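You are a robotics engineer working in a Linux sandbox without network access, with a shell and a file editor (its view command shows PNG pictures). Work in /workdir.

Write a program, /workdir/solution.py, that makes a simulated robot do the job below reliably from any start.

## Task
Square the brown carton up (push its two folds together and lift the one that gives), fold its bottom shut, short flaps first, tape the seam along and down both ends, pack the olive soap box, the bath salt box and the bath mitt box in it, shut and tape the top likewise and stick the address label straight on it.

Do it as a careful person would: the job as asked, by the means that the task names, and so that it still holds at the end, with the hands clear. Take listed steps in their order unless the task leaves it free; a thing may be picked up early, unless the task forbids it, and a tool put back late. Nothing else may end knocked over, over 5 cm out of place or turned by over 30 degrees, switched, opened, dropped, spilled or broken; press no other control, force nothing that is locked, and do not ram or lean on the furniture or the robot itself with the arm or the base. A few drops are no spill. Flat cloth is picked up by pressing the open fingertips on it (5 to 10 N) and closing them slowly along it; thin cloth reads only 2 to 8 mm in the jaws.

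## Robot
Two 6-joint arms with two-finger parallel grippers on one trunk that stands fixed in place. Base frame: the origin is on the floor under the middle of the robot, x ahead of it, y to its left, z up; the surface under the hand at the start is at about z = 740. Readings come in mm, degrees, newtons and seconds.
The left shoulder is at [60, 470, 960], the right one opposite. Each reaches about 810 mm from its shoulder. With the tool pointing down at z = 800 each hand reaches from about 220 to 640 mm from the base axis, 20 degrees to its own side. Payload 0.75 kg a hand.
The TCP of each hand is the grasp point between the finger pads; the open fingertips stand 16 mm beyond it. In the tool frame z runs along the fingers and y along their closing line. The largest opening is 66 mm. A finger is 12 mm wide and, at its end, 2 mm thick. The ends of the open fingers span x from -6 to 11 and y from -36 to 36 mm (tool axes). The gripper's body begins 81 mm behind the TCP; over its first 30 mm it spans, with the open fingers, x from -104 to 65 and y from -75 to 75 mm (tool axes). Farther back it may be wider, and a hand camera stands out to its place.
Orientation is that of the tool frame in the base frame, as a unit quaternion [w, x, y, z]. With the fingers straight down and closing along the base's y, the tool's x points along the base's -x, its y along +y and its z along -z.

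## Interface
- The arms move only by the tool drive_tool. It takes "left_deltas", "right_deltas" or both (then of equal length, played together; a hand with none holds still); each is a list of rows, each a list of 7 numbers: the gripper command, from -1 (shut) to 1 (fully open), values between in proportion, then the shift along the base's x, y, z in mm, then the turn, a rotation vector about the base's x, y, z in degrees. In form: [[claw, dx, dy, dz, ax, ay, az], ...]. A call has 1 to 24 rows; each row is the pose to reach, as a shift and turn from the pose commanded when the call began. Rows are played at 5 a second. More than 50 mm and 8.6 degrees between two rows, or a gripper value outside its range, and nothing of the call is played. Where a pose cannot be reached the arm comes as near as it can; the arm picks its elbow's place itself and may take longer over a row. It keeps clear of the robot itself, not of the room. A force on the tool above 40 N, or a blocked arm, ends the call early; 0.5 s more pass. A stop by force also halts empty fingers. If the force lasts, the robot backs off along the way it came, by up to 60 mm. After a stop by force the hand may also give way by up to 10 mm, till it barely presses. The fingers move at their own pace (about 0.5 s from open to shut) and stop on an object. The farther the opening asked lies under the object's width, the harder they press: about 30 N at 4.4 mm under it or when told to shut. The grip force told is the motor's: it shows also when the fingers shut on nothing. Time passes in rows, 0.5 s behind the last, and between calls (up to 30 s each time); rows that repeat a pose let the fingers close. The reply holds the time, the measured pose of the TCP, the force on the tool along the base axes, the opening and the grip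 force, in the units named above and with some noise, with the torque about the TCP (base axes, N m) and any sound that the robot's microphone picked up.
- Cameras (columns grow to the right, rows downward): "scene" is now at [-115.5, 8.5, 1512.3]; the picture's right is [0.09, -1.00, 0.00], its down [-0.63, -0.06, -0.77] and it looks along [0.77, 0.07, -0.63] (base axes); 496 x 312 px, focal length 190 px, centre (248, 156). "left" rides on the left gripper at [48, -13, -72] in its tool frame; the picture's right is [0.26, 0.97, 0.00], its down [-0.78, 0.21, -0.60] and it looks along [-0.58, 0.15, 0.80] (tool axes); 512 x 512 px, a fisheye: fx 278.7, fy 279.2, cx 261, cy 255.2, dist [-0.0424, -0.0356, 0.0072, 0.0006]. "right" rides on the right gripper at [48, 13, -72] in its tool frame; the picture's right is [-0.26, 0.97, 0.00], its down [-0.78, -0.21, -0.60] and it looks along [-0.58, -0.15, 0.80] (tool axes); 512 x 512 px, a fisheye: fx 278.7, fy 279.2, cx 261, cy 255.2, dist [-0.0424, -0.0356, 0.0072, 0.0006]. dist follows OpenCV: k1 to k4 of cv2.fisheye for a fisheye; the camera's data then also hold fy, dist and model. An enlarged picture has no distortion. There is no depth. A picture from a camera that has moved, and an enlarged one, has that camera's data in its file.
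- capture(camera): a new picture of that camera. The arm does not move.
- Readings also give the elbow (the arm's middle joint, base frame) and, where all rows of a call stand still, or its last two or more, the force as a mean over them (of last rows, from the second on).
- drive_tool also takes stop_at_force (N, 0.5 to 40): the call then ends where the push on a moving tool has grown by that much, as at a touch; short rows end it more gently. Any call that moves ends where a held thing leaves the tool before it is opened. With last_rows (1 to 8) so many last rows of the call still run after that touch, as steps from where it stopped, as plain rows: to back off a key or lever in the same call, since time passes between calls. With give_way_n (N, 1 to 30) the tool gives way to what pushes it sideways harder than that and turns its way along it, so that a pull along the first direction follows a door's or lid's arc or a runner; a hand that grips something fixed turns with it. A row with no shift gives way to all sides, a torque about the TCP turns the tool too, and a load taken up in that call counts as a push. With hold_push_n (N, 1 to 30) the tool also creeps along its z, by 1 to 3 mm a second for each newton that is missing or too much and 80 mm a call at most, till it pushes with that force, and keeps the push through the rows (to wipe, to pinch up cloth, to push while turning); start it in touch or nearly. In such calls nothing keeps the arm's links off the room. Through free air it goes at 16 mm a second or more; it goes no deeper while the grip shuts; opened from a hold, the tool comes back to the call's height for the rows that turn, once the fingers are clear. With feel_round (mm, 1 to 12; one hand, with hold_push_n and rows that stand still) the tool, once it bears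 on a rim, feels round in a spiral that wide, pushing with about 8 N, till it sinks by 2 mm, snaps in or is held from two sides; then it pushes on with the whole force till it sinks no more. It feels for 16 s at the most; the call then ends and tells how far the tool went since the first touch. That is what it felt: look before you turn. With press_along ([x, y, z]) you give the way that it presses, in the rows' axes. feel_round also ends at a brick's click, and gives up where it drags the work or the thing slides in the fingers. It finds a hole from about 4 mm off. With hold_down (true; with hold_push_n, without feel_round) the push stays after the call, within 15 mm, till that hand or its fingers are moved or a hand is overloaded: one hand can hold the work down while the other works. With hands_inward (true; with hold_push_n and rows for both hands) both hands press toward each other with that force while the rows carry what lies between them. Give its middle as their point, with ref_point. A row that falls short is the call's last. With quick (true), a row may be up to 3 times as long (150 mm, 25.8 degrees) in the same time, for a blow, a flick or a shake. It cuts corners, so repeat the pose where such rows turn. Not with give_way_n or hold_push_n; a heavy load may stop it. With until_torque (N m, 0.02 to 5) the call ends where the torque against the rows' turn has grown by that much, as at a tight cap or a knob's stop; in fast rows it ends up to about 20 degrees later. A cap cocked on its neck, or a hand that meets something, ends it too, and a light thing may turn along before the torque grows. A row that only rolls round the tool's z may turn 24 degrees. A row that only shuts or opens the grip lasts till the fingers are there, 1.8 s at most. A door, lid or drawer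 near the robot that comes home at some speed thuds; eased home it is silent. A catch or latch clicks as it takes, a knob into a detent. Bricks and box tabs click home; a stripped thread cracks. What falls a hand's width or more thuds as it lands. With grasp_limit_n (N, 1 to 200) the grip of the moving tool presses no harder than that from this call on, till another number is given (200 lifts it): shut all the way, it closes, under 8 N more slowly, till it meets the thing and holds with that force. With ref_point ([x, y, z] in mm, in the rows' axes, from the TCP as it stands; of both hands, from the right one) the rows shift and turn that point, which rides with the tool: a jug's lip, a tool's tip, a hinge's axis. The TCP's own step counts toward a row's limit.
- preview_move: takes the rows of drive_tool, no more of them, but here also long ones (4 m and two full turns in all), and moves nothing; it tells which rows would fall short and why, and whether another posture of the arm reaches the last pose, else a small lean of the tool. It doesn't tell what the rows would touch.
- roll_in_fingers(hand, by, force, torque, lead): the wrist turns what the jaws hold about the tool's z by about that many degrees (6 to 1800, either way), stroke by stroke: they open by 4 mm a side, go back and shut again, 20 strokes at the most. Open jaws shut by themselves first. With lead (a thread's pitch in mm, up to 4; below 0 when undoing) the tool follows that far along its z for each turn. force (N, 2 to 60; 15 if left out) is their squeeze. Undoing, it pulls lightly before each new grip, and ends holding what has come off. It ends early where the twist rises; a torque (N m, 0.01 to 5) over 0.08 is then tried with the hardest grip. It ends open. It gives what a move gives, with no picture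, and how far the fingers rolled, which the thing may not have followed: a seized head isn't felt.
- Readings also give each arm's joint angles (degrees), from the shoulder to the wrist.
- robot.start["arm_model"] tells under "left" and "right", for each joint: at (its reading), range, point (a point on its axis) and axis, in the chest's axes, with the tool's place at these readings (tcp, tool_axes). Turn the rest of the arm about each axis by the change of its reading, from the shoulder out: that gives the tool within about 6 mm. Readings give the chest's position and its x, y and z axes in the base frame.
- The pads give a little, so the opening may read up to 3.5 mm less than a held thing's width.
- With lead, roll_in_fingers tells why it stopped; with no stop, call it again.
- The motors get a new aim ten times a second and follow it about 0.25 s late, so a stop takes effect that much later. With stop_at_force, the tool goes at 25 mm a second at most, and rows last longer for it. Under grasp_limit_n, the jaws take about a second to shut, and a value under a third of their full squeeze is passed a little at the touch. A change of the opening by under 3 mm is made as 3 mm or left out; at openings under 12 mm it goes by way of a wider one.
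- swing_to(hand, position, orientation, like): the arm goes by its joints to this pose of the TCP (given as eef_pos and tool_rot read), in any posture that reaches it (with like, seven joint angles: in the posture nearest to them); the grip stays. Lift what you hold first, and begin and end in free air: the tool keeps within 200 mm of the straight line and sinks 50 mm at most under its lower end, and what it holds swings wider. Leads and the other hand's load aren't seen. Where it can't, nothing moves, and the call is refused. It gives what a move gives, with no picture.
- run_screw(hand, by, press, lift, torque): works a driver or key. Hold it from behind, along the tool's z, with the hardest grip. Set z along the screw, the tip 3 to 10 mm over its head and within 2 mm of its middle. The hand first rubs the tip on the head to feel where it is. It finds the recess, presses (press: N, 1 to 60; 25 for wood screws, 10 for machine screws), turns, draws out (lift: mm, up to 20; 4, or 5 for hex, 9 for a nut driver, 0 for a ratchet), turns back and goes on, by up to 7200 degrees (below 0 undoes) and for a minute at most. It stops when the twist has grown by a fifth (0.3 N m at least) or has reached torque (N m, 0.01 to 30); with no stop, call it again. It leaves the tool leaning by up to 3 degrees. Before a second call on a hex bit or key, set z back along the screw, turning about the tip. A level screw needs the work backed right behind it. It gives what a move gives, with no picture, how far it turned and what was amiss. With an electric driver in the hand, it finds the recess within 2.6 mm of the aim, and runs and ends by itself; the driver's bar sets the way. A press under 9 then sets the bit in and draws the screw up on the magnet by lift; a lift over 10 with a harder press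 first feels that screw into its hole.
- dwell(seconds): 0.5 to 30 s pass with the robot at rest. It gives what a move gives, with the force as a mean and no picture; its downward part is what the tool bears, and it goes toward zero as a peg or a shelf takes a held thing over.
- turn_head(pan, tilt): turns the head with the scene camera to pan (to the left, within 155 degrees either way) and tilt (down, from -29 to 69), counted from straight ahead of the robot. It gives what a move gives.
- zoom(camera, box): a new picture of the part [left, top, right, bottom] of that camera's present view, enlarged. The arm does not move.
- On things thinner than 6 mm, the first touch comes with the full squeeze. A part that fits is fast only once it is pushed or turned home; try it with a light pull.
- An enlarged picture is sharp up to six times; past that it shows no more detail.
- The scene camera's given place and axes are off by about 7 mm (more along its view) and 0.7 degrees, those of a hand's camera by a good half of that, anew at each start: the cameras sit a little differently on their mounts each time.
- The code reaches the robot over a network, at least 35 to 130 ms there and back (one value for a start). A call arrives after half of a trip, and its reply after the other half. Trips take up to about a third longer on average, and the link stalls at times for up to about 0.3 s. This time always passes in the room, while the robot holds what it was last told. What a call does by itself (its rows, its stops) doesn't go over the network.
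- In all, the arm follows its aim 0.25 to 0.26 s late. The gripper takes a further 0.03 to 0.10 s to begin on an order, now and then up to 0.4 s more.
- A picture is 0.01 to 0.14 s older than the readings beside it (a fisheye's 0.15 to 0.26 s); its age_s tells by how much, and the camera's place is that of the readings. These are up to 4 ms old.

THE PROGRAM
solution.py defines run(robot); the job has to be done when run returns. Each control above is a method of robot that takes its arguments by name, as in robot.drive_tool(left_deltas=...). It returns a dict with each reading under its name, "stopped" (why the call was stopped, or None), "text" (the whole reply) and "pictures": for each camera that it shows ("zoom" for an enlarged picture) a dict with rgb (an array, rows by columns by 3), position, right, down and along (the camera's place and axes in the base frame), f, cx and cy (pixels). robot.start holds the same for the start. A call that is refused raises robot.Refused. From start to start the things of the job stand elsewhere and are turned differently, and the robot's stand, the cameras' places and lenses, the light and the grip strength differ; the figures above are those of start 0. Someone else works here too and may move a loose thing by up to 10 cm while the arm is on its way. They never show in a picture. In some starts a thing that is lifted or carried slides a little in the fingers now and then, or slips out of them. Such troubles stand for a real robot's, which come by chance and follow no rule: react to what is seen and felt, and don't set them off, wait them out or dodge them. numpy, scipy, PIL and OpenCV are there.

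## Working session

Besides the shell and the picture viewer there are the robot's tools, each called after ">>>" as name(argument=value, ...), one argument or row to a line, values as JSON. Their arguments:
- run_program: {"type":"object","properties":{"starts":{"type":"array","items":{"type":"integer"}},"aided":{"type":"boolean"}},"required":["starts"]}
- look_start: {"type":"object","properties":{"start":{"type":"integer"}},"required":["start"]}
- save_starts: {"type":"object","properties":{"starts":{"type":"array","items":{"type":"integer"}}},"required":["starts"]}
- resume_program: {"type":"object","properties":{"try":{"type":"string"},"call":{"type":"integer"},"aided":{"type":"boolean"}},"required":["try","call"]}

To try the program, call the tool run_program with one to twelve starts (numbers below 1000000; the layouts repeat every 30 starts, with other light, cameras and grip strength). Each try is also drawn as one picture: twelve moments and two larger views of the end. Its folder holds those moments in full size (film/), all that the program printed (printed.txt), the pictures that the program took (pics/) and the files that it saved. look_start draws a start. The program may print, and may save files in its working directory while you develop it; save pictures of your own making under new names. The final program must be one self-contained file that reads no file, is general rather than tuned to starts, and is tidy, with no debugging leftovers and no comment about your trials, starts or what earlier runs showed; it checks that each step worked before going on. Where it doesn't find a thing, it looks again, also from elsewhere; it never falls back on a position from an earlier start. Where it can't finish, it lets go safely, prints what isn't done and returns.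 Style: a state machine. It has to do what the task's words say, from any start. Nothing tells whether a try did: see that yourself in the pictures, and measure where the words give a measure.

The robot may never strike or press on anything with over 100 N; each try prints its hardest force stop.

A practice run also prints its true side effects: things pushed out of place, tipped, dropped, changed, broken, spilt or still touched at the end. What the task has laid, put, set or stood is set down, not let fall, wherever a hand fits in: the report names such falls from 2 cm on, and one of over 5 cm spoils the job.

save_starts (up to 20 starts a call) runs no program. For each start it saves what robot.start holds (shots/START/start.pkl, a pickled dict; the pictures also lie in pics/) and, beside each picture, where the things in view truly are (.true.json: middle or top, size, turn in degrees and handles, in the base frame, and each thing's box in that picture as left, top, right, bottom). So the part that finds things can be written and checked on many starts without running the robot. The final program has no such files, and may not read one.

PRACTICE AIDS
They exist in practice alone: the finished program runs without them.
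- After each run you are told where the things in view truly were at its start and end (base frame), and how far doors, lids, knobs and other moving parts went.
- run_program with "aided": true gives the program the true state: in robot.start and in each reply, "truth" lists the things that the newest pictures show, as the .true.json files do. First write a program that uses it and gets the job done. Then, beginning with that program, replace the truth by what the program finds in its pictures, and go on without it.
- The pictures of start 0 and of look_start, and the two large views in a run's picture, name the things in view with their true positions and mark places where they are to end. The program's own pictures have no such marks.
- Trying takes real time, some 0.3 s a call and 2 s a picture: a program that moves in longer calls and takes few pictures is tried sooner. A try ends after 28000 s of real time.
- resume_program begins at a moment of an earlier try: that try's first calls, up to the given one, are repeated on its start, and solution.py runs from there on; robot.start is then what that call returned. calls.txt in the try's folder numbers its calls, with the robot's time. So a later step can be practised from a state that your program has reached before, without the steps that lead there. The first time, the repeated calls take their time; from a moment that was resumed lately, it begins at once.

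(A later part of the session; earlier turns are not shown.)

```bash
cd /workdir && sed -n 1,470p src/c_job.py
```

```text
# ---------------------------------------------------------------- the job

PARKED = {LEFT: vec(250, 650, 1100), RIGHT: vec(250, -650, 1100)}
# Fingertips, azimuth, tilt and roll of the right hand and the way that its wrist is bent; the left one mirrors them.
SHOWN_POSES = (((390, -260, 940), (70, 30, -10), 1), ((330, -120, 870), (110, 35, 100), 1), ((340, 30, 870), (130, 35, 100), 1),
               ((410, -20, 940), (80, 55, 100), 1), ((340, 20, 870), (130, 45, 180), 1), ((420, -210, 870), (120, 35, -170), 1),
               ((390, -170, 880), (50, 60, 10), 1), ((360, -240, 940), (80, 45, -100), 1), ((420, -250, 940), (60, 60, 180), -1),
               ((420, -150, 870), (120, 20, 160), -1))
TASKS = ("square the carton up", "fold the bottom shut", "tape the bottom", *(f"pack the {kind.name}" for kind in BOXES),
         "fold the top shut", "tape the top", "stick the label on")
END_NAMES = {BOTTOM: "bottom", TOP: "top"}
MOST_TRIES = {"slide_flat": 9, "raise_flap": 8, "fold_short_flaps": 6, "take_gun": 7, "place_carton": 6, "recover": 8, "review_squaring": 8, "review_flaps": 6, "give_up": 1}
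SPRING_BACK, OVER_SQUARE, LEAST_SQUARE, LEAST_FOLD = 54.0, 138.0, 80.0, 35.0
CREASE_TORQUE, PIN_FORCE = 240.0, 18.0
TAPE_END, TAPE_PRESS, MOST_PIVOT = 55.0, 8.0, 13.0
# Pressed on a wall, the gun gives toward the far flap by about so much.
WALL_DRIFT = 6.0
SQUEEZE, SQUEEZE_OFFSET = 6.5, 29.0
GRIP_DEPTH, BOX_SQUEEZE, BOX_WEIGHT = 13.0, 12.0, 1.5
PICK_TILTS = [(3, 0), (12, 0), (20, 0), (10, 8), (20, 8), (30, 0), (30, 8), (10, 16), (20, 16), (30, 16), (40, 8), (20, 24), (35, 24)]
LABEL_PITCHES, LABEL_ASIDES = (33, 42, 25, 50, 58), (18, 10, 25, 5, 0, 32)
CARRY_TILTS = [(3, 0), (8, 5), (12, 10), (16, 15), (20, 20), (26, 25)]


def choose(arm, routes, beside=None, easy=EASY_BEND, flex_sign=1):
    """The first route that the arm follows with ease, or else the one that stretches it least."""
    best, most = None, LEAST_BEND
    for route in routes:
        bend = arm.least_bend(route, flex_sign, beside)
        if bend >= easy:
            return route
        if bend > most:
            best, most = route, bend
    if best is None:
        raise Trouble(f"the work is out of the {arm.side} arm's reach")
    return best


def is_parked(arm):
    return norm(arm.aim.pos - PARKED[arm.side]) < 30


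def crease_force(bend, radius):
    return CREASE_TORQUE / radius * float(np.clip(bend / SPRING_BACK, 0, 1))


def pitched(direction, pitch, bank, away):
    """Fingers down, their tips swung by pitch along direction and by bank to the side that lies toward away."""
    return turn(direction, bank * np.sign(np.cross(EZ, direction) @ away)) @ tool(bearing(direction), pitch)


def between(start, end, share, height=0.0):
    """Turn and new middle of a carton on its way from start to end."""
    return (turn_by(share * turn_between(start.axes, end.axes)),
            start.middle + share * (end.middle - start.middle) + height * EZ)


class Job:
    """The state machine: each state is a method that does one step, checks it and names the next."""

    def __init__(self, robot):
        self.rig = Rig(robot)
        self.left, self.right = self.rig.arms
        self.eye = Eye(self.rig)
        self.carton = self.lane = self.gun = self.held = self.way_back = self.label_grasp = self.label_sign = None
        self.end = BOTTOM
        self.to_do, self.doubtful = list(TASKS), []
        self.roller_trim = np.zeros(3)
        self.tries = Counter()
        self.state = self.review = "calibrate"

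    def step(self):
        state = self.state
        self.tries[state, len(self.to_do)] += 1
        try:
            if self.attempt > MOST_TRIES.get(state, 4):
                self.state = "give_up"
            else:
                self.state = getattr(self, state)()
        except (Trouble, self.rig.robot.Refused) as trouble:
            print(f"{state.replace('_', ' ')}: {trouble}")
            self.state = None if state == "give_up" else "recover"

    @property
    def attempt(self):
        return self.tries[self.state, len(self.to_do)]

    @property
    def boxes_left(self):
        return [kind for kind in BOXES if f"pack the {kind.name}" in self.to_do]

    def tick(self, task):
        if task in self.to_do:
            self.to_do.remove(task)

    # ------------------------------------------------------------ when something goes wrong

    def let_go(self):
        """Put down what is held, and take both hands out of the way."""
        rig, (held, arms) = self.rig, self.held or (None, ())
        if held == "gun" and self.right.width > 10:
            with suppress(Trouble):
                self.clear_gun()
            self.lay_gun_down()
        elif held == "label":
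            rig.grip(self.right, jaws(10))
        elif held == "box" and self.left.width > 10:
            rig.go(self.left, Aim(np.append(self.left.pos[:2], max(self.left.pos[2], self.way_back[0].pos[2]))), *self.way_back, step=14)
            rig.grip(self.left, OPEN, grasp_limit_n=200)
        elif held == "carton":
            if len(arms) > 1 or arms[0].width > 0.8:
                rig.lower(arms, min(arm.tip[2] for arm in arms) - TABLE - 25, step=6)
            rig.move({arm: Aim(grip=jaws(arm.width + 20), load=NO_LOAD) for arm in arms}, pause=4)
        self.held = None
        rig.move({arm: Aim(load=NO_LOAD) for arm in rig.arms}, grasp_limit_n=200)
        for arm in rig.arms:
            if not is_parked(arm):
                for up in (970 - arm.tip[2], 60, 0) * int(arm.tip[2] < 1100):
                    with suppress(Trouble):
                        self.withdraw(arm, 60, max(up, 0))
                        break
        self.park(*rig.arms)

    def recover(self):
        self.let_go()
        return self.review

    def give_up(self):
        print("Not done: " + ", ".join(self.doubtful + self.to_do))
        self.let_go()

    def lying_guesses(self):
        lying = replace(self.carton, origin=(TABLE + CARD) * EZ, axes=turn(EZ, -90))
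        return [replace(lying, shear=shear).moved(self.carton.middle, 0) for shear in (2, 38, 90)]

    def review_squaring(self):
        """Go on from how the carton lies or stands."""
        standing = replace(self.carton, shear=90).standing(self.carton.middle, WORK_HEADING, bottom_up=True)
        self.carton = self.eye.likeliest([*self.lying_guesses(), standing])
        self.carton = self.eye.carton(self.carton, BACK_BOTTOM)
        if self.carton.shear < 10:
            return "slide_flat"
        return "place_carton" if not self.carton.lying else "stand_up" if self.carton.shear > LEAST_SQUARE else "make_room"

    def review_flaps(self):
        """Go on from how far the flaps are folded."""
        near, far = (self.flap_toward(side * self.seam[2]) for side in (-1, 1))
        raised = -40.0 * (far == BACK_BOTTOM)
        guesses = [self.carton.with_flaps({**dict.fromkeys(self.short_flaps, short), near: near_angle, far: far_angle})
                   for short, near_angle, far_angle in ((0, 0, raised), (65, 0, raised), (87, 50, raised), (87, 50, 50), (90, 90, 90))]
        self.carton = self.eye.likeliest(guesses + self.lying_guesses() * (self.end == BOTTOM), near, far)
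        if self.carton.lying:
            self.review = "review_squaring"
            return self.review
        if self.carton.flaps[far] > LEAST_FOLD:
            return "take_gun"
        if self.carton.flaps[near] > LEAST_FOLD:
            return "fold_near_flap"
        self.carton = self.eye.carton(self.carton, *self.short_flaps)
        return "place_carton"

    def review_taping(self):
        """Go on from where the carton stands, be its flaps down or sprung up."""
        self.carton = self.eye.likeliest([self.carton.with_flaps(dict.fromkeys(self.long_flaps, angle)) for angle in (50.0, 90.0)])
        return "take_gun"

    def review_turn(self):
        """Go on from which end of the carton is up."""
        spot, direction = self.carton.middle, bearing(self.seam[1])
        self.carton = self.eye.likeliest([self.carton.standing(spot, direction, bottom_up) for bottom_up in (True, False)])
        self.end = TOP if self.carton.axes[2, 1] > 0 else BOTTOM
        return "place_carton" if self.end == TOP else "turn_over"

    def review_packing(self):
        """Go on from which boxes are in the carton."""
        self.carton = self.eye.likeliest([self.carton])
        for kind in self.boxes_left:
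            if self.eye.shows_inside(self.carton, kind):
                self.tick(f"pack the {kind.name}")
        return "place_carton"

    # ------------------------------------------------------------ moves that several states use

    def park(self, *arms):
        for arm in arms:
            if not is_parked(arm):
                self.rig.swing(arm, Aim(PARKED[arm.side], tool(0, 0), load=NO_LOAD))

    def hover(self, arm, aim, height=110.0):
        """Swing in above aim, as high as the arm reaches."""
        options = [replace(aim, pos=aim.pos + EZ * height * share) for share in (1, 0.8, 0.6, 0.4, 0.2)]
        self.rig.swing(arm, max(options, key=lambda above: min(arm.least_bend([above, aim]), EASY_BEND)))

    def arrive(self, arm, aim, height=110.0):
        self.hover(arm, aim, height)
        self.rig.go(arm, aim)

    def withdraw(self, arm, back, up):
        """Draw the hand back along its fingers and up, less far up where the arm would be stretched."""
        rig = self.rig
        away = arm.aim.pos - back * arm.aim.rot[:, 2]
        homeward = unit((arm.shoulder - away) * (1, 1, 0))
        rig.go(arm, *choose(arm, ([Aim(arm.aim.pos - 25 * arm.aim.rot[:, 2] + 8 * EZ + inward / 4 * homeward, load=NO_LOAD),
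                                   Aim(away + up * EZ + inward * homeward)]
                                  for inward in (0, 15, 30, 45, 60)), flex_sign=1 if arm.planned[4] > 0 else -1), step=14)

    def touch_down(self, arm, point, rot, table=False):
        """Lower the shut fingertips onto a level face at point; returns the height that they read there."""
        self.rig.go(arm, tip_at(point + 9 * EZ, rot), tip_at(point + 5 * EZ, rot))
        if not self.rig.lower([arm], 21):
            raise Trouble("the fingers found no surface")
        if table and abs(arm.tip[2] - TABLE) < 7:
            self.eye.note_touch(arm, TABLE + 0.5)
        return arm.tip[2]

    def stand_back(self, expected, *flaps):
        """Take the hands out of the view, and see how the carton has come to stand."""
        self.carton = expected
        self.park(*self.rig.arms)
        self.carton = self.eye.carton(expected, *flaps)

    def confirm_carton(self):
        """Look once more with the hands poised: someone may have moved the carton meanwhile."""
        seen, _ = self.eye.nearest(self.carton)
        if not seen.is_near(self.carton, 12, 6):
            self.carton = seen
            raise Trouble("the carton is not where it was")

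    # ------------------------------------------------------------ squaring up

    def calibrate(self):
        """Each hand shows its open fingers to the head camera in several postures."""
        self.park(self.left, self.right)
        self.eye.face(0)
        for arm in self.rig.arms:
            for point, (azimuth, tilt, roll), flex_sign in SHOWN_POSES:
                self.rig.swing(arm, tip_at(vec(*point) * (1, arm.sign, 1), tool(arm.sign * azimuth, tilt, arm.sign * roll)), flex_sign)
                self.eye.sight_hand(arm)
            self.park(arm)
        if min(self.eye.calibrate()) < 10:
            raise Trouble("the fingers are not plain to see")
        return "survey"

    def survey(self):
        self.review = "survey"
        self.lane = self.eye.lane(self.left.nearest_press(tool(0, 44, 90), PIN_FORCE))
        self.carton = self.eye.flat_carton()
        self.review = "review_squaring"
        return "slide_flat"

    def slide_flat(self):
        """Draw the flat carton to where both hands can work on it."""
        rig, carton, goal = self.rig, self.carton, self.lane.flat_place(self.carton)
        if goal is None or self.attempt % 4 == 0:
            return "raise_flap"
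        routes = {}
        for arm, along in ((self.left, -35), (self.right, 175)):
            spot = carton.point(along, 0, 8)
            path = [middle + spin @ (spot - carton.middle)
                    for spin, middle in (between(carton, goal, share) for share in np.linspace(0, 1, 6))]
            toward = bearing(path[3] - arm.shoulder)
            routes[arm] = choose(arm, ([tip_at(p, tool(toward, tilt, 90), grip=SHUT) for p in path]
                                        for tilt in (12, 22, 32, 40, 46)))
        for arm, route in routes.items():
            self.arrive(arm, replace(route[0], pos=route[0].pos + 20 * EZ))
            self.confirm_carton()
            drop = self.touch_down(arm, route[0].pos + TIP * route[0].rot[:, 2], route[0].rot) - TABLE - 11.5
            pull = 3 * unit(route[-1].pos - route[0].pos)
            routes[arm] = [replace(aim, pos=aim.pos + drop * EZ, load=wrench(min(i, 1) * pull - 7 * EZ))
                           for i, aim in enumerate(route)]
        rig.move(routes, step=8, pause=2)
        rig.relax(*rig.arms)
        rig.move({arm: Aim(arm.pos + 70 * EZ) for arm in rig.arms})
        self.stand_back(replace(goal, flaps=carton.flaps))
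        return "slide_flat"

    def bend_flap(self, goal, push, ajar):
        """Hold the flat carton down and bend its upper bottom flap up: by its edge, or from below if it is ajar."""
        rig, left, right, carton = self.rig, self.left, self.right, self.carton
        _, v, _ = carton.axes.T
        hold, = choose(right, ([tip_at(spot, tool(bearing(spot - right.shoulder) + 25, tilt), grip=SHUT)]
                               for spot in (carton.point(along, 5, 20) for along in (80, 110, 140))
                               for tilt in (35, 42, 48, 54)))
        self.arrive(right, hold)
        self.confirm_carton()
        self.touch_down(right, hold.pos + TIP * hold.rot[:, 2] - 11.5 * EZ, hold.rot)
        rig.press(right, -23 * EZ)

        hinge = carton.point(60, -HEIGHT / 2, 0)
        beside = hinge - (FLAP + 14) * v - CARD * EZ
        rot = choose(left, ([tip_at(point, tool(bearing(v) + aside, tilt, roll)) for point in (beside, beside + 90 * EZ, hinge + FLAP * EZ)]
                            for roll in (90, -90) for aside in (0, -15, -30, -42, -54) for tilt in (44, 38, 32)))[0].rot

        def arc(angle, radius, inward=0.0, onward=0.0):
            out, on = sin(angle) * EZ - cos(angle) * v, sin(angle) * v + cos(angle) * EZ
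            return tip_at(hinge + 5.6 * EZ + radius * out, rot, onward * on - inward * out)

        self.arrive(left, tip_at(beside + 18 * EZ, rot, grip=SHUT))
        if ajar:
            rig.go(left, arc(8, FLAP + 12), arc(12, FLAP - 8), step=5)
        else:
            hinge[2] = self.touch_down(left, beside + 1.4 * EZ, rot, table=True) - 1.4
            rig.go(left, tip_at(hinge - (FLAP + 12) * v + 8 * EZ, rot), step=4)
            rig.settle(left, tolerance=1.5)
            rig.go(left, tip_at(hinge - (FLAP - 6) * v + 8 * EZ, rot), tip_at(hinge - (FLAP - 6) * v + 8 * EZ, rot, 3 * v),
                   tip_at(hinge - (FLAP - 6) * v + 3.6 * EZ, rot, 3 * v), step=3)
            hinge += v * ((left.tip - hinge) @ v + FLAP - 1)
        rig.go(left, *(arc(a, FLAP - 5, 4, min(push, a / 4)) for a in (6, 15, 25, 35, 45, 60, 75, goal)[2 * ajar:]), step=4)
        rig.go(left, *(arc(a, FLAP - 9) for a in (75, 60, 45, 30)), step=7)
        rig.go(left, arc(25, FLAP + 16))
        rig.relax(right)
        rig.move({right: Aim(right.aim.pos + 90 * EZ), left: Aim(left.aim.pos + 60 * EZ)})
        self.stand_back(carton.with_flaps({BACK_BOTTOM: -41.0}), BACK_BOTTOM)

    def raise_flap(self):
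        """Bare the lower bottom flap, by which the carton can then be pinned."""
        if self.eye.is_raised(self.carton, BACK_BOTTOM):
            return "open_carton" if self.carton.flaps[BACK_BOTTOM] < -LEAST_FOLD else "raise_flap_further"
        self.bend_flap(90, 4, ajar=False)
        return "raise_flap"

    def raise_flap_further(self):
        self.bend_flap(102, 7, ajar=True)
        return "open_carton"

    def shear(self, goal, hold=0):
        """Pin the front flap, push the right fold toward the left one and lift it, till the walls stand at goal."""
        rig, left, right, carton = self.rig, self.left, self.right, self.carton
        u, v, _ = carton.axes.T
        flat = carton.shear < 10
        spot = carton.point(62 if flat else 5, -HEIGHT / 2 - FLAP + 10, 1.4)

        def pinning(rot):
            upright = turn(np.cross(EZ, v), 7) @ rot
            return [tip_at(spot - 24 * v + 90 * EZ, rot), tip_at(spot - 24 * v + 22 * EZ, rot, grip=SHUT), tip_at(spot, rot, -PIN_FORCE * EZ),
                    tip_at(spot + 5 * EZ, rot, grip=jaws(12)), tip_at(spot + 5 * EZ - 16 * v, upright),
                    tip_at(spot + 22 * EZ - 24 * v, upright), tip_at(spot + 232 * EZ - 34 * v, upright)]

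        def overhang(rot):
            """How far the hand reaches over the fingertips, where the raised flap has to pass."""
            return max(((HAND_CORNERS - TIP * EZ) @ rot.T @ v).max(), -18) * flat

        rots = [tool(bearing(v) + aside, tilt, roll) for roll in (90, -90) for aside in (0, -12, -22, -32, -42, -52, -60) for tilt in (47, 44, 41, 38)]
        before = choose(left, map(pinning, sorted(rots, key=overhang)), easy=48 if flat else EASY_BEND)[1]
        print("  pin", round(spot[0]), round(overhang(before.rot)))
        self.arrive(left, before)
        self.confirm_carton()
        spot[2] = self.touch_down(left, spot, before.rot)
        rig.press(left, -PIN_FORCE * EZ)

        hinge = carton.point(LENGTH / 2, -34 if flat else -20, 0)

        def arc(angle, radius, inward=0.0, onward=0.0):
            out, on = cos(angle) * u + sin(angle) * EZ, cos(angle) * EZ - sin(angle) * u
            toward = np.interp(angle, (10, 90), (bearing(-u), bearing(hinge - right.shoulder) + 15))
            rot = tool(toward, np.interp(angle, (2, 12, 60, 140), (7, 18, 35, 55) if flat else (42, 42, 42, 55)), 90)
            return tip_at(hinge + radius * out, rot, onward * on - inward * out, SHUT)

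        push = 7 + 2 * self.attempt

        def lift(angle):
            if not flat:
                return arc(angle - np.interp(angle, (50, 80), (5, 2)), WIDTH - 12, np.interp(angle, (25, 70), (2, 0)), 3)
            radius, inward, onward = (np.interp(angle, (25, 70), ends) for ends in ((WIDTH, WIDTH - 12), (push, 0), (2, 3)))
            return arc(angle - np.interp(angle, (0, 60), (0, 2)), radius, inward, onward)

        def braced(route, pin=left.aim.load):
            return {right: route, left: [Aim(load=pin + wrench(0.4 * flat * max(-aim.load[:3] @ u - 3, 0) * u)) for aim in route]}

        if flat:
            start = arc(0, WIDTH + 13)
            self.arrive(right, replace(start, pos=start.pos + 10 * EZ))
            hinge[2] = self.touch_down(right, hinge + (WIDTH + 13) * u - CARD * EZ, start.rot, table=True) + CARD
            rig.go(right, arc(0.4, WIDTH + 12), step=4)
            rig.settle(right)
            rig.go(right, arc(0.4, WIDTH), arc(0.4, WIDTH, 6), step=4)
            hinge += u * np.clip((right.tip - hinge) @ u - WIDTH - 2, -10, 10)
            rig.move(braced([arc(0.4, WIDTH, push), lift(5), lift(10)]), step=4)
        else:
            self.arrive(right, arc(carton.shear - 12, WIDTH + 24 if carton.shear < 60 else WIDTH - 12))
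            rig.go(right, arc(carton.shear - 11, WIDTH - 12), step=8)
        rig.move(braced([lift(a) for a in np.linspace(max(carton.shear, 10), goal, 12)[1:]]), step=7, pause=2)
        if hold:
            rig.wait(hold)
        note(self, "pushed")
        rest = goal - SPRING_BACK
        rig.go(right, *(arc(a, WIDTH - 10) for a in np.linspace(goal, rest - 14, 6)[1:]), arc(rest - 14, WIDTH + 25), step=14)
        rig.relax(left)
        *_, loosened, drawn, clear, high = pinning(before.rot)
        rig.go(left, loosened, pause=2)
        rig.go(left, drawn, clear, step=8)
        rig.move({right: Aim(right.aim.pos + 70 * EZ), left: high})
        if flat:
            self.eye.calibrate()
        self.stand_back(replace(carton, shear=rest), BACK_BOTTOM)

    def open_carton(self):
        self.shear(98)
        if self.carton.shear < 20:
            raise Trouble("the carton has stayed flat")
        return "make_room"

    def carry_by_flap(self, flap, goal, lift):
        """Take the carton by a long flap and set it down as goal."""
        rig, left, carton = self.rig, self.left, self.carton
        hinge, along, out, normal = carton.flap_frame(flap)
        u = unit(along) * np.sign(along @ (hinge - left.shoulder))
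        hinge = hinge + u * ((carton.middle - hinge) @ u)

        def route(splay, aside):
            rot = tool_along(-out * cos(splay) + u * sin(splay), normal)
            point = hinge + 45 * out - aside * u

            def carried(share, height):
                spin, middle = between(carton, goal, share, height)
                return Aim(middle + spin @ (point - carton.middle), spin @ rot, SHUT)

            return [Aim(point - 55 * rot[:, 2], rot, jaws(46), NO_LOAD), Aim(point),
                    *(carried(share, lift) for share in np.linspace(0, 1, 7)), carried(1, min(lift, 8)), carried(1, -2)]

        before, grasp, *carried = choose(left, (route(splay, aside) for aside in (0, 25, 50)
                                                         for splay in (15, 8, 25, 0, 35)))
        self.arrive(left, before, 70)
        self.confirm_carton()
        rig.go(left, grasp, step=14)
        rig.grip(left, SHUT)
        if not 0.8 < left.width < 8:
            raise Trouble("the flap is not between the fingers")
        self.held = "carton", [left]
        rig.go(left, *carried[:-2], step=18, swivel=5)
        note(self, "carried")
        rig.go(left, *carried[-2:], step=6)
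        rig.grip(left, jaws(30))
        self.held = None
        rig.shift(left, -55 * left.aim.rot[:, 2], step=14)

    def make_room(self):
        goal = replace(self.carton, origin=self.lane.squaring_place(), axes=turn(EZ, -90))
        if self.carton.is_near(goal, 15 * self.attempt, 5 * self.attempt):
            return "square"
        self.carry_by_flap(BACK_BOTTOM, goal, 25)
        self.rig.shift(self.left, 40 * EZ)
        self.stand_back(goal)
        return "make_room"

    def square(self):
        self.shear(OVER_SQUARE, hold=28)
        return "stand_up" if self.carton.shear > LEAST_SQUARE else "make_room"

    def stand_up(self):
        self.tick("square the carton up")
        goal = self.carton.standing(*self.lane.taping_place(), bottom_up=True)
        self.carry_by_flap(BACK_BOTTOM, goal, 70)
        self.stand_back(goal, BACK_BOTTOM)
        return "place_carton"

    def place_carton(self):
        """Slide the standing carton by its far flap to where the next step is within reach."""
        packing = self.end == TOP and self.boxes_left
        self.review = "review_packing" if packing else "review_flaps"
        spot, direction = self.lane.packing_place() if self.end == TOP else self.lane.taping_place()
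        _, run, across = self.seam
        goal = self.carton.moved(spot, wrap(direction - bearing(run), 180))
        if self.carton.is_near(goal, 10 + 4 * self.attempt, 4 + 2 * self.attempt):
            return "take_box" if packing else "fold_short_flaps"
        self.carry_by_flap(self.flap_toward(across), goal, 2)
        self.stand_back(goal)
        return "place_carton"
```

```bash
cd /workdir && sed -n 470,870p src/c_job.py
```

```text
        return "place_carton"

    # ------------------------------------------------------------ shutting

    def on_flap(self, flap, angle, radius, rot, shift):
        """Aim with the shut fingertips on a flap's outside, when it is folded by angle."""
        bent = self.carton.with_flaps({flap: angle})
        hinge, _, out, normal = bent.flap_frame(flap)
        force = crease_force(angle - self.carton.flaps[flap], radius)
        corner = 5 * abs(rot[:, 0] @ normal) + 2 * abs(rot[:, 1] @ normal)
        return tip_at(hinge + radius * out + (CARD + corner) * normal + shift, rot, -force * normal, SHUT)

    @property
    def seam(self):
        """Middle of the shut flaps' outside, the way that the tape runs, and the way across it to the far flap."""
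        u = self.carton.axes[:, 0]
        run = u * np.sign(u @ heading(WORK_HEADING))
        return self.carton.middle + (HEIGHT + CARD) / 2 * EZ, run, np.cross(run, EZ)

    @property
    def long_flaps(self):
        return (FRONT, self.end), (BACK, self.end)

    @property
    def short_flaps(self):
        return (LEFT_WALL, self.end), (RIGHT_WALL, self.end)

    def flap_toward(self, direction):
        return max(((wall, self.end) for wall in range(4)), key=lambda flap: self.carton.wall_frame(flap[0])[2] @ direction)

    def short_fold(self, flap, goal, radii, leans, sideways, roll):
        """The hand turns sideways less as it goes down, to keep its body off the near flap's corner."""
        inward = -self.carton.wall_frame(flap[0])[2]
        return [self.on_flap(flap, angle, np.interp(angle, (30, 70, 95), radii), rolled(rot, roll), -6 * self.seam[2])
                for angle in np.linspace(-16, goal, 12)
                for rot in [tool_leaning(inward, np.interp(angle, (-10, 35, 70), leans), np.interp(angle, (-16, 60), sideways))]]

    def fold_short_flaps(self):
        """Both at once, so that the pushes cancel."""
        rig, left, right = self.rig, self.left, self.right
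        _, run, _ = self.seam
        pushes = (self.short_fold(self.flap_toward(-run), 106, (54, 39, 26), leans, (sideways - 7, sideways), -90)
                  for sideways in range(-14, -39, -2) for leans in ((42, 56, 62), (30, 54, 62)))
        routes = {left: choose(left, (self.short_fold(self.flap_toward(run), 116, (54, 48, 46), (32, 32, 24), (sideways, sideways), roll)
                                      for roll in (180, 195, 210) for sideways in (0, -8, -16))),
                  right: choose(right, (route for route in pushes if self.lane.room(route) > 4), easy=48)}
        for arm, route in routes.items():
            self.hover(arm, route[0], 70)
        self.confirm_carton()
        rig.move({arm: route[0] for arm, route in routes.items()})
        rig.move({arm: route[1:6] for arm, route in routes.items()}, step=7)
        print("  short", right.lag @ run, -left.lag @ run)
        if (right.lag - left.lag) @ run > 35:
            rig.move({arm: [route[0], Aim(route[0].pos + 50 * EZ)] for arm, route in routes.items()}, step=12)
            self.stand_back(self.carton)
            return "spread_long_flaps"
        rig.move({arm: route[6:] for arm, route in routes.items()}, step=7)
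        print("  shortz", right.lag[2], left.lag[2])
        note(self, "shorts")
        if not -20 < right.lag[2] < 10:
            raise Trouble("a short flap has not come down")
        self.carton = self.eye.glimpse(self.carton.with_flaps(dict.fromkeys(self.short_flaps, 110.0)))
        return "hand_over"

    def spread_long_flaps(self):
        """A long flap that leans inward bars the short ones: bend both outward."""
        rig, (_, _, across) = self.rig, self.seam
        flaps = {self.left: self.flap_toward(across), self.right: self.flap_toward(-across)}

        def route(flap, lean, sideways):
            rest, inward = min(self.carton.flaps[flap], 0), -self.carton.wall_frame(flap[0])[2]
            rot = rolled(tool_leaning(inward, lean, sideways), -90)

            def beside(angle, push, height):
                hinge, _, out, _ = self.carton.with_flaps({flap: angle}).flap_frame(flap)
                return tip_at(hinge + FLAP * out + (9 + lean / 3) * inward + height * EZ, rot, -push * inward, SHUT)

            return [beside(rest + 14, 0, 25), beside(rest + 14, 0, -14), beside(rest, 0, -14), beside(rest - 17, 3, -14),
                    beside(rest + 6, 0, -14), beside(rest + 6, 0, 45)]

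        routes = {arm: choose(arm, (route(flap, lean, sideways) for lean in (15, 22, 29) for sideways in (0, 10, 20, -10))) for arm, flap in flaps.items()}
        for arm, aims in routes.items():
            self.arrive(arm, aims[0], 50)
        rig.settle(*rig.arms, tolerance=2)
        rig.move({arm: aims[1:4] for arm, aims in routes.items()}, step=5, pause=2)
        note(self, "spread")
        rig.move({arm: aims[4:] for arm, aims in routes.items()}, step=12)
        self.stand_back(self.carton.with_flaps({flap: min(self.carton.flaps[flap], -3.0) for flap in self.long_flaps}))
        return "place_carton"

    def hand_over(self):
        """The open left hand takes both short flaps over, with a finger on each."""
        rig, left, right = self.rig, self.left, self.right
        _, run, _ = self.seam
        near, far = self.flap_toward(run), self.flap_toward(-run)

        def holding(lean):
            top, run, across = self.seam
            rot = rolled(tool_leaning(-run, lean, -4), 180)
            low = top + 36 * across - 5 * run - 19 * EZ
            return [tip_at(low + 23 * run + 70 * EZ, rot, grip=OPEN), tip_at(low + 23 * run + 4 * EZ, rot), tip_at(low, rot)]

        hold = choose(left, (holding(lean) for lean in (10, 13, 16, 19, 22, 26)), beside=(right, right.planned))
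        rig.go(right, Aim(load=wrench(-9.5 * EZ)))
        rig.relax(left)
        note(self, "folded")
        rig.go(left, Aim(left.aim.pos + 55 * EZ + 10 * run), hold[0], step=14)
        before, self.carton = self.carton, self.eye.glimpse(self.carton.with_flaps({near: 68.0}))
        hold = [replace(aim, pos=aim.pos + self.carton.middle - before.middle) for aim in hold]
        rig.go(left, hold[0])
        rig.settle(left, tolerance=2)
        rig.go(left, *hold[1:], step=8)
        note(self, "over")
        rig.relax(right)
        self.withdraw(right, 75, 85)
        note(self, "held")
        self.carton = self.eye.glimpse(self.carton.with_flaps({near: 104.0, far: 96.0}))
        return "fold_near_flap"

    def fold_near_flap(self):
        """The right fingertips press on the flap's edge, which keeps the carton on its feet, and lead it round."""
        rig, left, right = self.rig, self.left, self.right
        top, run, across = self.seam
        flap = self.flap_toward(-across)
        rest = self.carton.flaps[flap]
        outward = (4, 8, 0, 6)[(self.attempt - 1) % 4]

        def pose(angle, sideways, aside, clear=0.0):
            hinge, _, out, normal = self.carton.with_flaps({flap: angle}).flap_frame(flap)
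            rot = rolled(tool_leaning(across, np.interp(angle, (0, 45, 80), (15, 25, 42)), sideways), -90)
            radius, squeeze = np.interp(angle, (45, 80), (FLAP + 1, 46)), np.interp(angle, (45, 70), (5, 0))
            point = hinge + (radius + clear) * out + np.interp(angle, (0, 45, 60), (outward, 4, 7)) * normal - aside * run
            force = -squeeze * out - crease_force(angle - rest, radius) * normal
            return tip_at(point, rot, force * (clear == 0), SHUT)

        fold = choose(right, ([pose(rest, sideways, aside, 16), pose(rest, sideways, aside, 0.1),
                               *(pose(angle, sideways, aside) for angle in np.linspace(rest, 89, 10))]
                              for aside in (55, 65, 75, 85) for sideways in (20, 28, 12, 36)), beside=(left, left.planned))
        self.arrive(right, fold[0], 60)
        rig.settle(right)
        rig.go(right, *fold[1:3], step=5, pause=1)
        print("  edge", right.lag)
        if right.lag[2] > 5.5:
            rig.go(right, replace(fold[0], pos=np.append(right.pos[:2], fold[0].pos[2] + 10)), Aim(fold[0].pos + 40 * EZ), step=12)
            self.carton = self.eye.glimpse(self.carton)
            return "fold_near_flap"
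        rig.go(right, *fold[3:7], step=5)
        print("  half", right.lag)
        if right.lag[2] < -10:
            rig.go(right, *fold[5:1:-1], fold[0], step=8)
            raise Trouble("the long flap is caught on a short one")
        rig.go(right, *fold[7:], step=5, pause=1)
        rig.press(right, -15 * EZ)
        print("  near", right.tip[2] - top[2])
        if abs(right.tip[2] - top[2] - 3) > 10:
            raise Trouble("the long flap has not come down")
        self.carton = self.carton.with_flaps({flap: 88.0, **dict.fromkeys(self.short_flaps, 90.0)})
        if not is_parked(left):
            self.withdraw(left, 80, 50)
            self.park(left)
        self.carton = self.eye.glimpse(self.carton, self.flap_toward(across))
        return "fold_far_flap"

    def fold_far_flap(self):
        """The right hand holds the carton by the shut flap while the left one pushes the last flap over."""
        rig, left, right = self.rig, self.left, self.right
        _, run, across = self.seam
        flap = self.flap_toward(across)
        rest = self.carton.flaps[flap]

        def pose(angle, sideways, shift):
            rot = rolled(tool_leaning(-across, np.interp(angle, (-50, 30), (78, 45)), sideways), -90)
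            return self.on_flap(flap, angle, np.interp(angle, (0, 60), (60, 52)), rot, shift * run)

        fold = choose(left, ([pose(angle, sideways, shift) for angle in (rest - 18, *np.linspace(rest, 89, 12))]
                                      for shift in (-15, 10, 35) for sideways in (15, 25, 35)), beside=(right, right.planned))
        self.arrive(left, replace(fold[0], pos=fold[0].pos - 45 * fold[0].rot[:, 2]), 90)
        rig.go(left, fold[0])
        braced = [Aim(load=right.aim.load - wrench(0.5 * (aim.load[:3] @ across) * across)) for aim in fold]
        rig.move({left: fold[1:], right: braced[1:]}, step=6, pause=2)
        for force in (11, 15, 19):
            rig.go(left, tip_at(fold[-1].pos + TIP * fold[-1].rot[:, 2], fold[-1].rot, -force * EZ), pause=2)
            if left.lag[2] > -5:
                break
        note(self, "shut")
        rig.wait(8)
        rig.relax(left, right)
        rig.move({arm: Aim(arm.aim.pos + 25 * EZ - 70 * arm.aim.rot[:, 2]) for arm in rig.arms}, step=14)
        self.stand_back(self.carton.with_flaps(dict.fromkeys(self.long_flaps, 50.0)), *self.long_flaps)
        if min(self.carton.flaps[flap] for flap in self.long_flaps) < LEAST_FOLD:
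            raise Trouble("a long flap is not folded")
        return "take_gun"

    # ------------------------------------------------------------ taping

    def take_gun(self):
        rig, right = self.rig, self.right
        self.tick(f"fold the {END_NAMES[self.end]} shut")
        self.review = "review_taping"
        self.gun = gun = self.eye.gun()
        if norm(gun.origin - self.lane.gun.origin) > 40:
            self.lane.gun = gun
        self.roller_trim = np.zeros(3)
        grasp = tip_at(gun.origin + gun.axes @ GUN_GRASP, gun.axes @ tool(0, GUN_TILT, 180), grip=jaws(50))
        self.arrive(right, replace(grasp, pos=grasp.pos - 55 * grasp.rot[:, 2]), 70)
        rig.settle(right, tolerance=1.5)
        seen = self.eye.gun()
        if norm(seen.origin - gun.origin) > 12:
            raise Trouble("the tape gun is not where it was")
        rig.go(right, grasp, step=10)
        rig.grip(right, SHUT)
        if not 16 < right.width < 26:
            raise Trouble("the tape gun's handle is not between the fingers")
        self.held = "gun", [right]
        gun.hand_pos, gun.hand_rot = gun.axes.T @ (right.pos - gun.origin), gun.axes.T @ right.rot
        rig.go(right, *(gun.tipped(angle) for angle in np.linspace(5, 65, 7)), step=14, swivel=5)
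        rig.go(right, gun.tipped(65, 25), self.gun_lifted(), step=20)
        rig.go(right, self.gun_ready())
        self.follow_pivot()
        if abs(self.gun.pivot) > MOST_PIVOT:
            raise Trouble("the tape gun has turned in the jaws")
        return "hold_flaps"

    def follow_pivot(self):
        """See by how much more the gun has turned in the jaws, and reckon with that from now on."""
        note_gun(self)
        pivot = self.eye.gun_pivot(self.gun, self.right)
        self.gun = self.gun.pivoted(pivot)
        return pivot

    def clear_gun(self):
        """Lift the gun off the carton, wherever it is there, and bring it back before the first end."""
        rig, right = self.rig, self.right
        top, run, _ = self.seam
        origin, axes = self.gun.pose(right.pos, right.rot)
        along = (origin + axes @ ROLLER - top) @ run + SEAM / 2
        self.roller_trim = np.zeros(3)
        if along > SEAM - 20:
            rig.go(right, self.roller_at(SEAM + 60, 0, 30), self.roller_at(SEAM + 60, 60, 0), step=10)
        if along > -5:
            rig.go(right, self.roller_at(min(along, SEAM - 60), 60, -20), step=12)
        if along > -45:
            rig.go(right, self.gun_ready(), step=20)

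    def gun_lifted(self):
        aim = self.gun.tipped(65, 110)
        homeward = unit((self.right.shoulder - aim.pos) * (1, 1, 0))
        return choose(self.right, ([replace(aim, pos=aim.pos + inward * homeward)] for inward in (0, 15, 30, 45)), easy=64)[0]

    def hold_flaps(self):
        """The left hand presses both long flaps flat, with a finger on each."""
        rig, left = self.rig, self.left
        top, run, across = self.seam
        spot = top + 45 * run + 2 * across
        above, flat = choose(left, ([tip_at(spot + 75 * EZ, rot, grip=OPEN), tip_at(spot + 2 * EZ, rot, -12 * EZ)]
                                             for lean in (30, 24, 36) for roll in (0, 180)
                                             for rot in [rolled(tool_leaning(-run, lean, closing=across), roll)]))
        self.arrive(left, above, 50)
        rig.settle(left, tolerance=2)
        self.confirm_carton()
        rig.go(left, flat, step=9, pause=2)
        self.carton = self.eye.glimpse(self.carton.with_flaps(dict.fromkeys(self.long_flaps, 90.0)))
        return "tape_first_end"

    def roller_at(self, along, height, lean, onward=0.0, down=0.0):
        """Aim with the roller's axle along the seam from its first end and above it, pushing onward and down."""
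        top, run, _ = self.seam
        return self.gun.hanging(top + (along - SEAM / 2) * run + height * EZ + self.roller_trim, run, lean, onward * run - down * EZ)

    @property
    def roller_lag(self):
        (aimed, aimed_axes), (origin, axes) = (self.gun.pose(hand.pos, hand.rot) for hand in (self.right.aim, self.right))
        return aimed - origin + (aimed_axes - axes) @ ROLLER

    def gun_ready(self):
        ready = self.roller_at(-60, 25, 5)
        return replace(ready, pos=ready.pos - 30 * self.seam[2])

    def stick_on_wall(self, along, heights, lean, push):
        """Roll a short way on an end wall, harder each time, till tape is heard to come off; returns that push, or None."""
        rig, right, at = self.rig, self.right, self.roller_at
        for harder in np.sign(push) * vec(0, 2, 4):
            rips = rig.rips
            rig.go(right, at(along, heights[0], lean), at(along, heights[0], lean, push + harder), step=5, pause=2)
            rig.go(right, at(along, heights[1], lean, push + harder), step=3)
            if rig.rips > rips:
                return push + harder
            rig.go(right, *(at(along - 18 * np.sign(push), height, lean) for height in heights[::-1]), step=10)

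    def tape_first_end(self):
        """Press the tape on the end wall, roll it up the wall and lead it over the edge."""
        rig, right, at = self.rig, self.right, self.roller_at
        wall, above = -ROLLER_RADIUS, ROLLER_RADIUS + 13
        self.roller_trim = -WALL_DRIFT * self.seam[2]
        rig.go(right, at(wall - 30, -TAPE_END, 3), step=12)
        rig.settle(right, tolerance=2)
        push = self.stick_on_wall(wall, (-TAPE_END, -24), 3, 6)
        if not push:
            raise Trouble("the tape does not stick")
        rig.go(right, at(wall, -3, 3, push), step=3)
        landing = 16 + 4 * min(self.attempt, 3)
        rig.go(right, at(wall, 7, 3, 2), at(wall + 2, above, 0), at(landing, above, -3), step=5, pause=1)
        self.follow_pivot()
        for _ in range(2):
            for _ in range(2):
                rig.go(right, at(landing, above, -3), step=5, pause=1)
                miss = self.roller_lag - self.roller_trim
                print("  miss", miss)
                if norm(miss) < 4:
                    break
                self.roller_trim = np.clip(self.roller_trim + miss, -15, 15)
            rig.go(right, at(landing, ROLLER_RADIUS, -3), at(landing, ROLLER_RADIUS, -3, 1.5, TAPE_PRESS), step=4.5, pause=2)
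            if abs(self.follow_pivot()) < 3:
                break
        print("  landed", (self.roller_lag - self.roller_trim) @ self.seam[1], rig.rips)
        sunk = self.roller_lag[2] - self.roller_trim[2]
        print("  sunk", sunk)
        if sunk > 12:
            rig.go(right, at(wall - 30, 0, 0), step=10)
            raise Trouble("the roller has not come onto the flaps")
        self.roller_trim[2] = np.clip(-sunk, -8, 8)
        rig.go(right, at(85, ROLLER_RADIUS, -8, 1, TAPE_PRESS), step=4.5)
        note_gun(self)
        return "tape_seam"

    def tape_seam(self):
        """The left hand makes way and the roller runs on. Under both loads the upturned carton would sway on its flaps."""
        rig, left, right, at = self.rig, self.left, self.right, self.roller_at
        top, run, across = self.seam
        rig.relax(left)
        rig.shift(left, 20 * EZ - 50 * left.aim.rot[:, 2], step=10)
        spot = top + 48 * across - 5 * run
        above, flat = choose(left, ([tip_at(spot + 25 * EZ, rot, grip=OPEN), tip_at(spot + 3 * EZ, rot, -12 * EZ)]
                                    for lean in (60, 55, 50) for sideways in (0, 10, 20)
                                    for rot in [rolled(tool_leaning(-across, lean, sideways), 90)]))
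        rig.go(left, Aim(left.aim.pos + 60 * across + 20 * run), replace(above, pos=above.pos + 40 * across), above)
        rig.settle(left, tolerance=2)
        rig.go(right, at(SEAM - 40, ROLLER_RADIUS, -8, 1, TAPE_PRESS), step=4, pause=1)
        self.roller_trim += run * np.clip((self.roller_lag - self.roller_trim) @ run, -12, 12)
        rig.go(right, at(SEAM - 10, ROLLER_RADIUS, -8, 1, TAPE_PRESS), step=4, pause=1)
        note_gun(self)
        rig.go(left, replace(flat, load=NO_LOAD), step=6)
        rig.move({left: flat, right: at(SEAM - 10, ROLLER_RADIUS + 2, -8)}, pause=2)
        self.roller_trim = -WALL_DRIFT * across
        self.follow_pivot()
        self.carton = self.eye.glimpse(self.carton)
        return "tape_last_end"

    def tape_last_end(self):
        """Lead the tape over the edge and roll it down the end wall."""
        rig, right, at = self.rig, self.right, self.roller_at
        wall = SEAM + ROLLER_RADIUS + 6
        lean = max((67, 64, 61, 58), key=lambda lean: min(right.least_bend([at(wall + 18, -5, lean), at(wall + 18, -24, lean), at(wall, -52, lean, -7)]), 58))
        rig.go(right, at(wall, ROLLER_RADIUS + 2, -5), at(wall + 14, 8, 30), at(wall + 18, -5, lean), step=10, swivel=4)
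        rig.go(right, at(wall + 18, -22, lean), step=4)
        if push := self.stick_on_wall(wall, (-22, -40), lean, -7):
            rig.go(right, at(wall, -54, lean, push), step=2.5, pause=1)
        note_gun(self)
        return "cut_tape"

    def cut_tape(self):
        rig, right, at = self.rig, self.right, self.roller_at
        wall = SEAM + ROLLER_RADIUS
        rig.go(right, at(wall + 28, -TAPE_END - 5, 54), at(wall + 45, -TAPE_END, 30), at(wall + 50, 60, 0), step=10)
        rig.go(right, at(SEAM - 60, 60, -20), self.gun_ready(), step=20)
        self.follow_pivot()
        return "return_gun"

    def lay_gun_down(self):
        """Where it lay at first. With its nose on the table, the gun is turned back in the jaws."""
        rig, right = self.rig, self.right
        self.gun = gun = replace(self.gun, origin=self.lane.gun.origin, axes=self.lane.gun.axes)
        rig.go(right, self.gun_lifted(), step=20)
        rig.go(right, gun.tipped(65, 25), gun.tipped(65), step=10)
        rig.go(right, *(gun.pivoted(gun.pivot * (angle / 65 - 1)).tipped(angle) for angle in np.linspace(60, 0, 7)), step=12, swivel=5)
        rig.relax(right)
        rig.grip(right, jaws(50))
        self.held = None
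        rig.shift(right, -60 * right.aim.rot[:, 2], step=14)
        rig.shift(right, 60 * EZ)

    def return_gun(self):
        self.rig.relax(self.left)
        self.rig.shift(self.left, 40 * EZ - 50 * self.left.aim.rot[:, 2], step=14)
        self.lay_gun_down()
        self.stand_back(self.carton)
        return "check_tape"

    def check_tape(self):
        """The seam and the near end are judged by sight; the far end, which is hidden, was judged by ear."""
        task = f"tape the {END_NAMES[self.end]}"
        if not self.eye.is_taped(*self.seam):
            if self.attempt < 4:
                return "review_taping"
            self.doubtful.append(task)
        self.tick(task)
        self.review = "review_turn" if self.end == BOTTOM else "take_label"
        return "turn_over" if self.end == BOTTOM else "take_label"

    # ------------------------------------------------------------ packing
```

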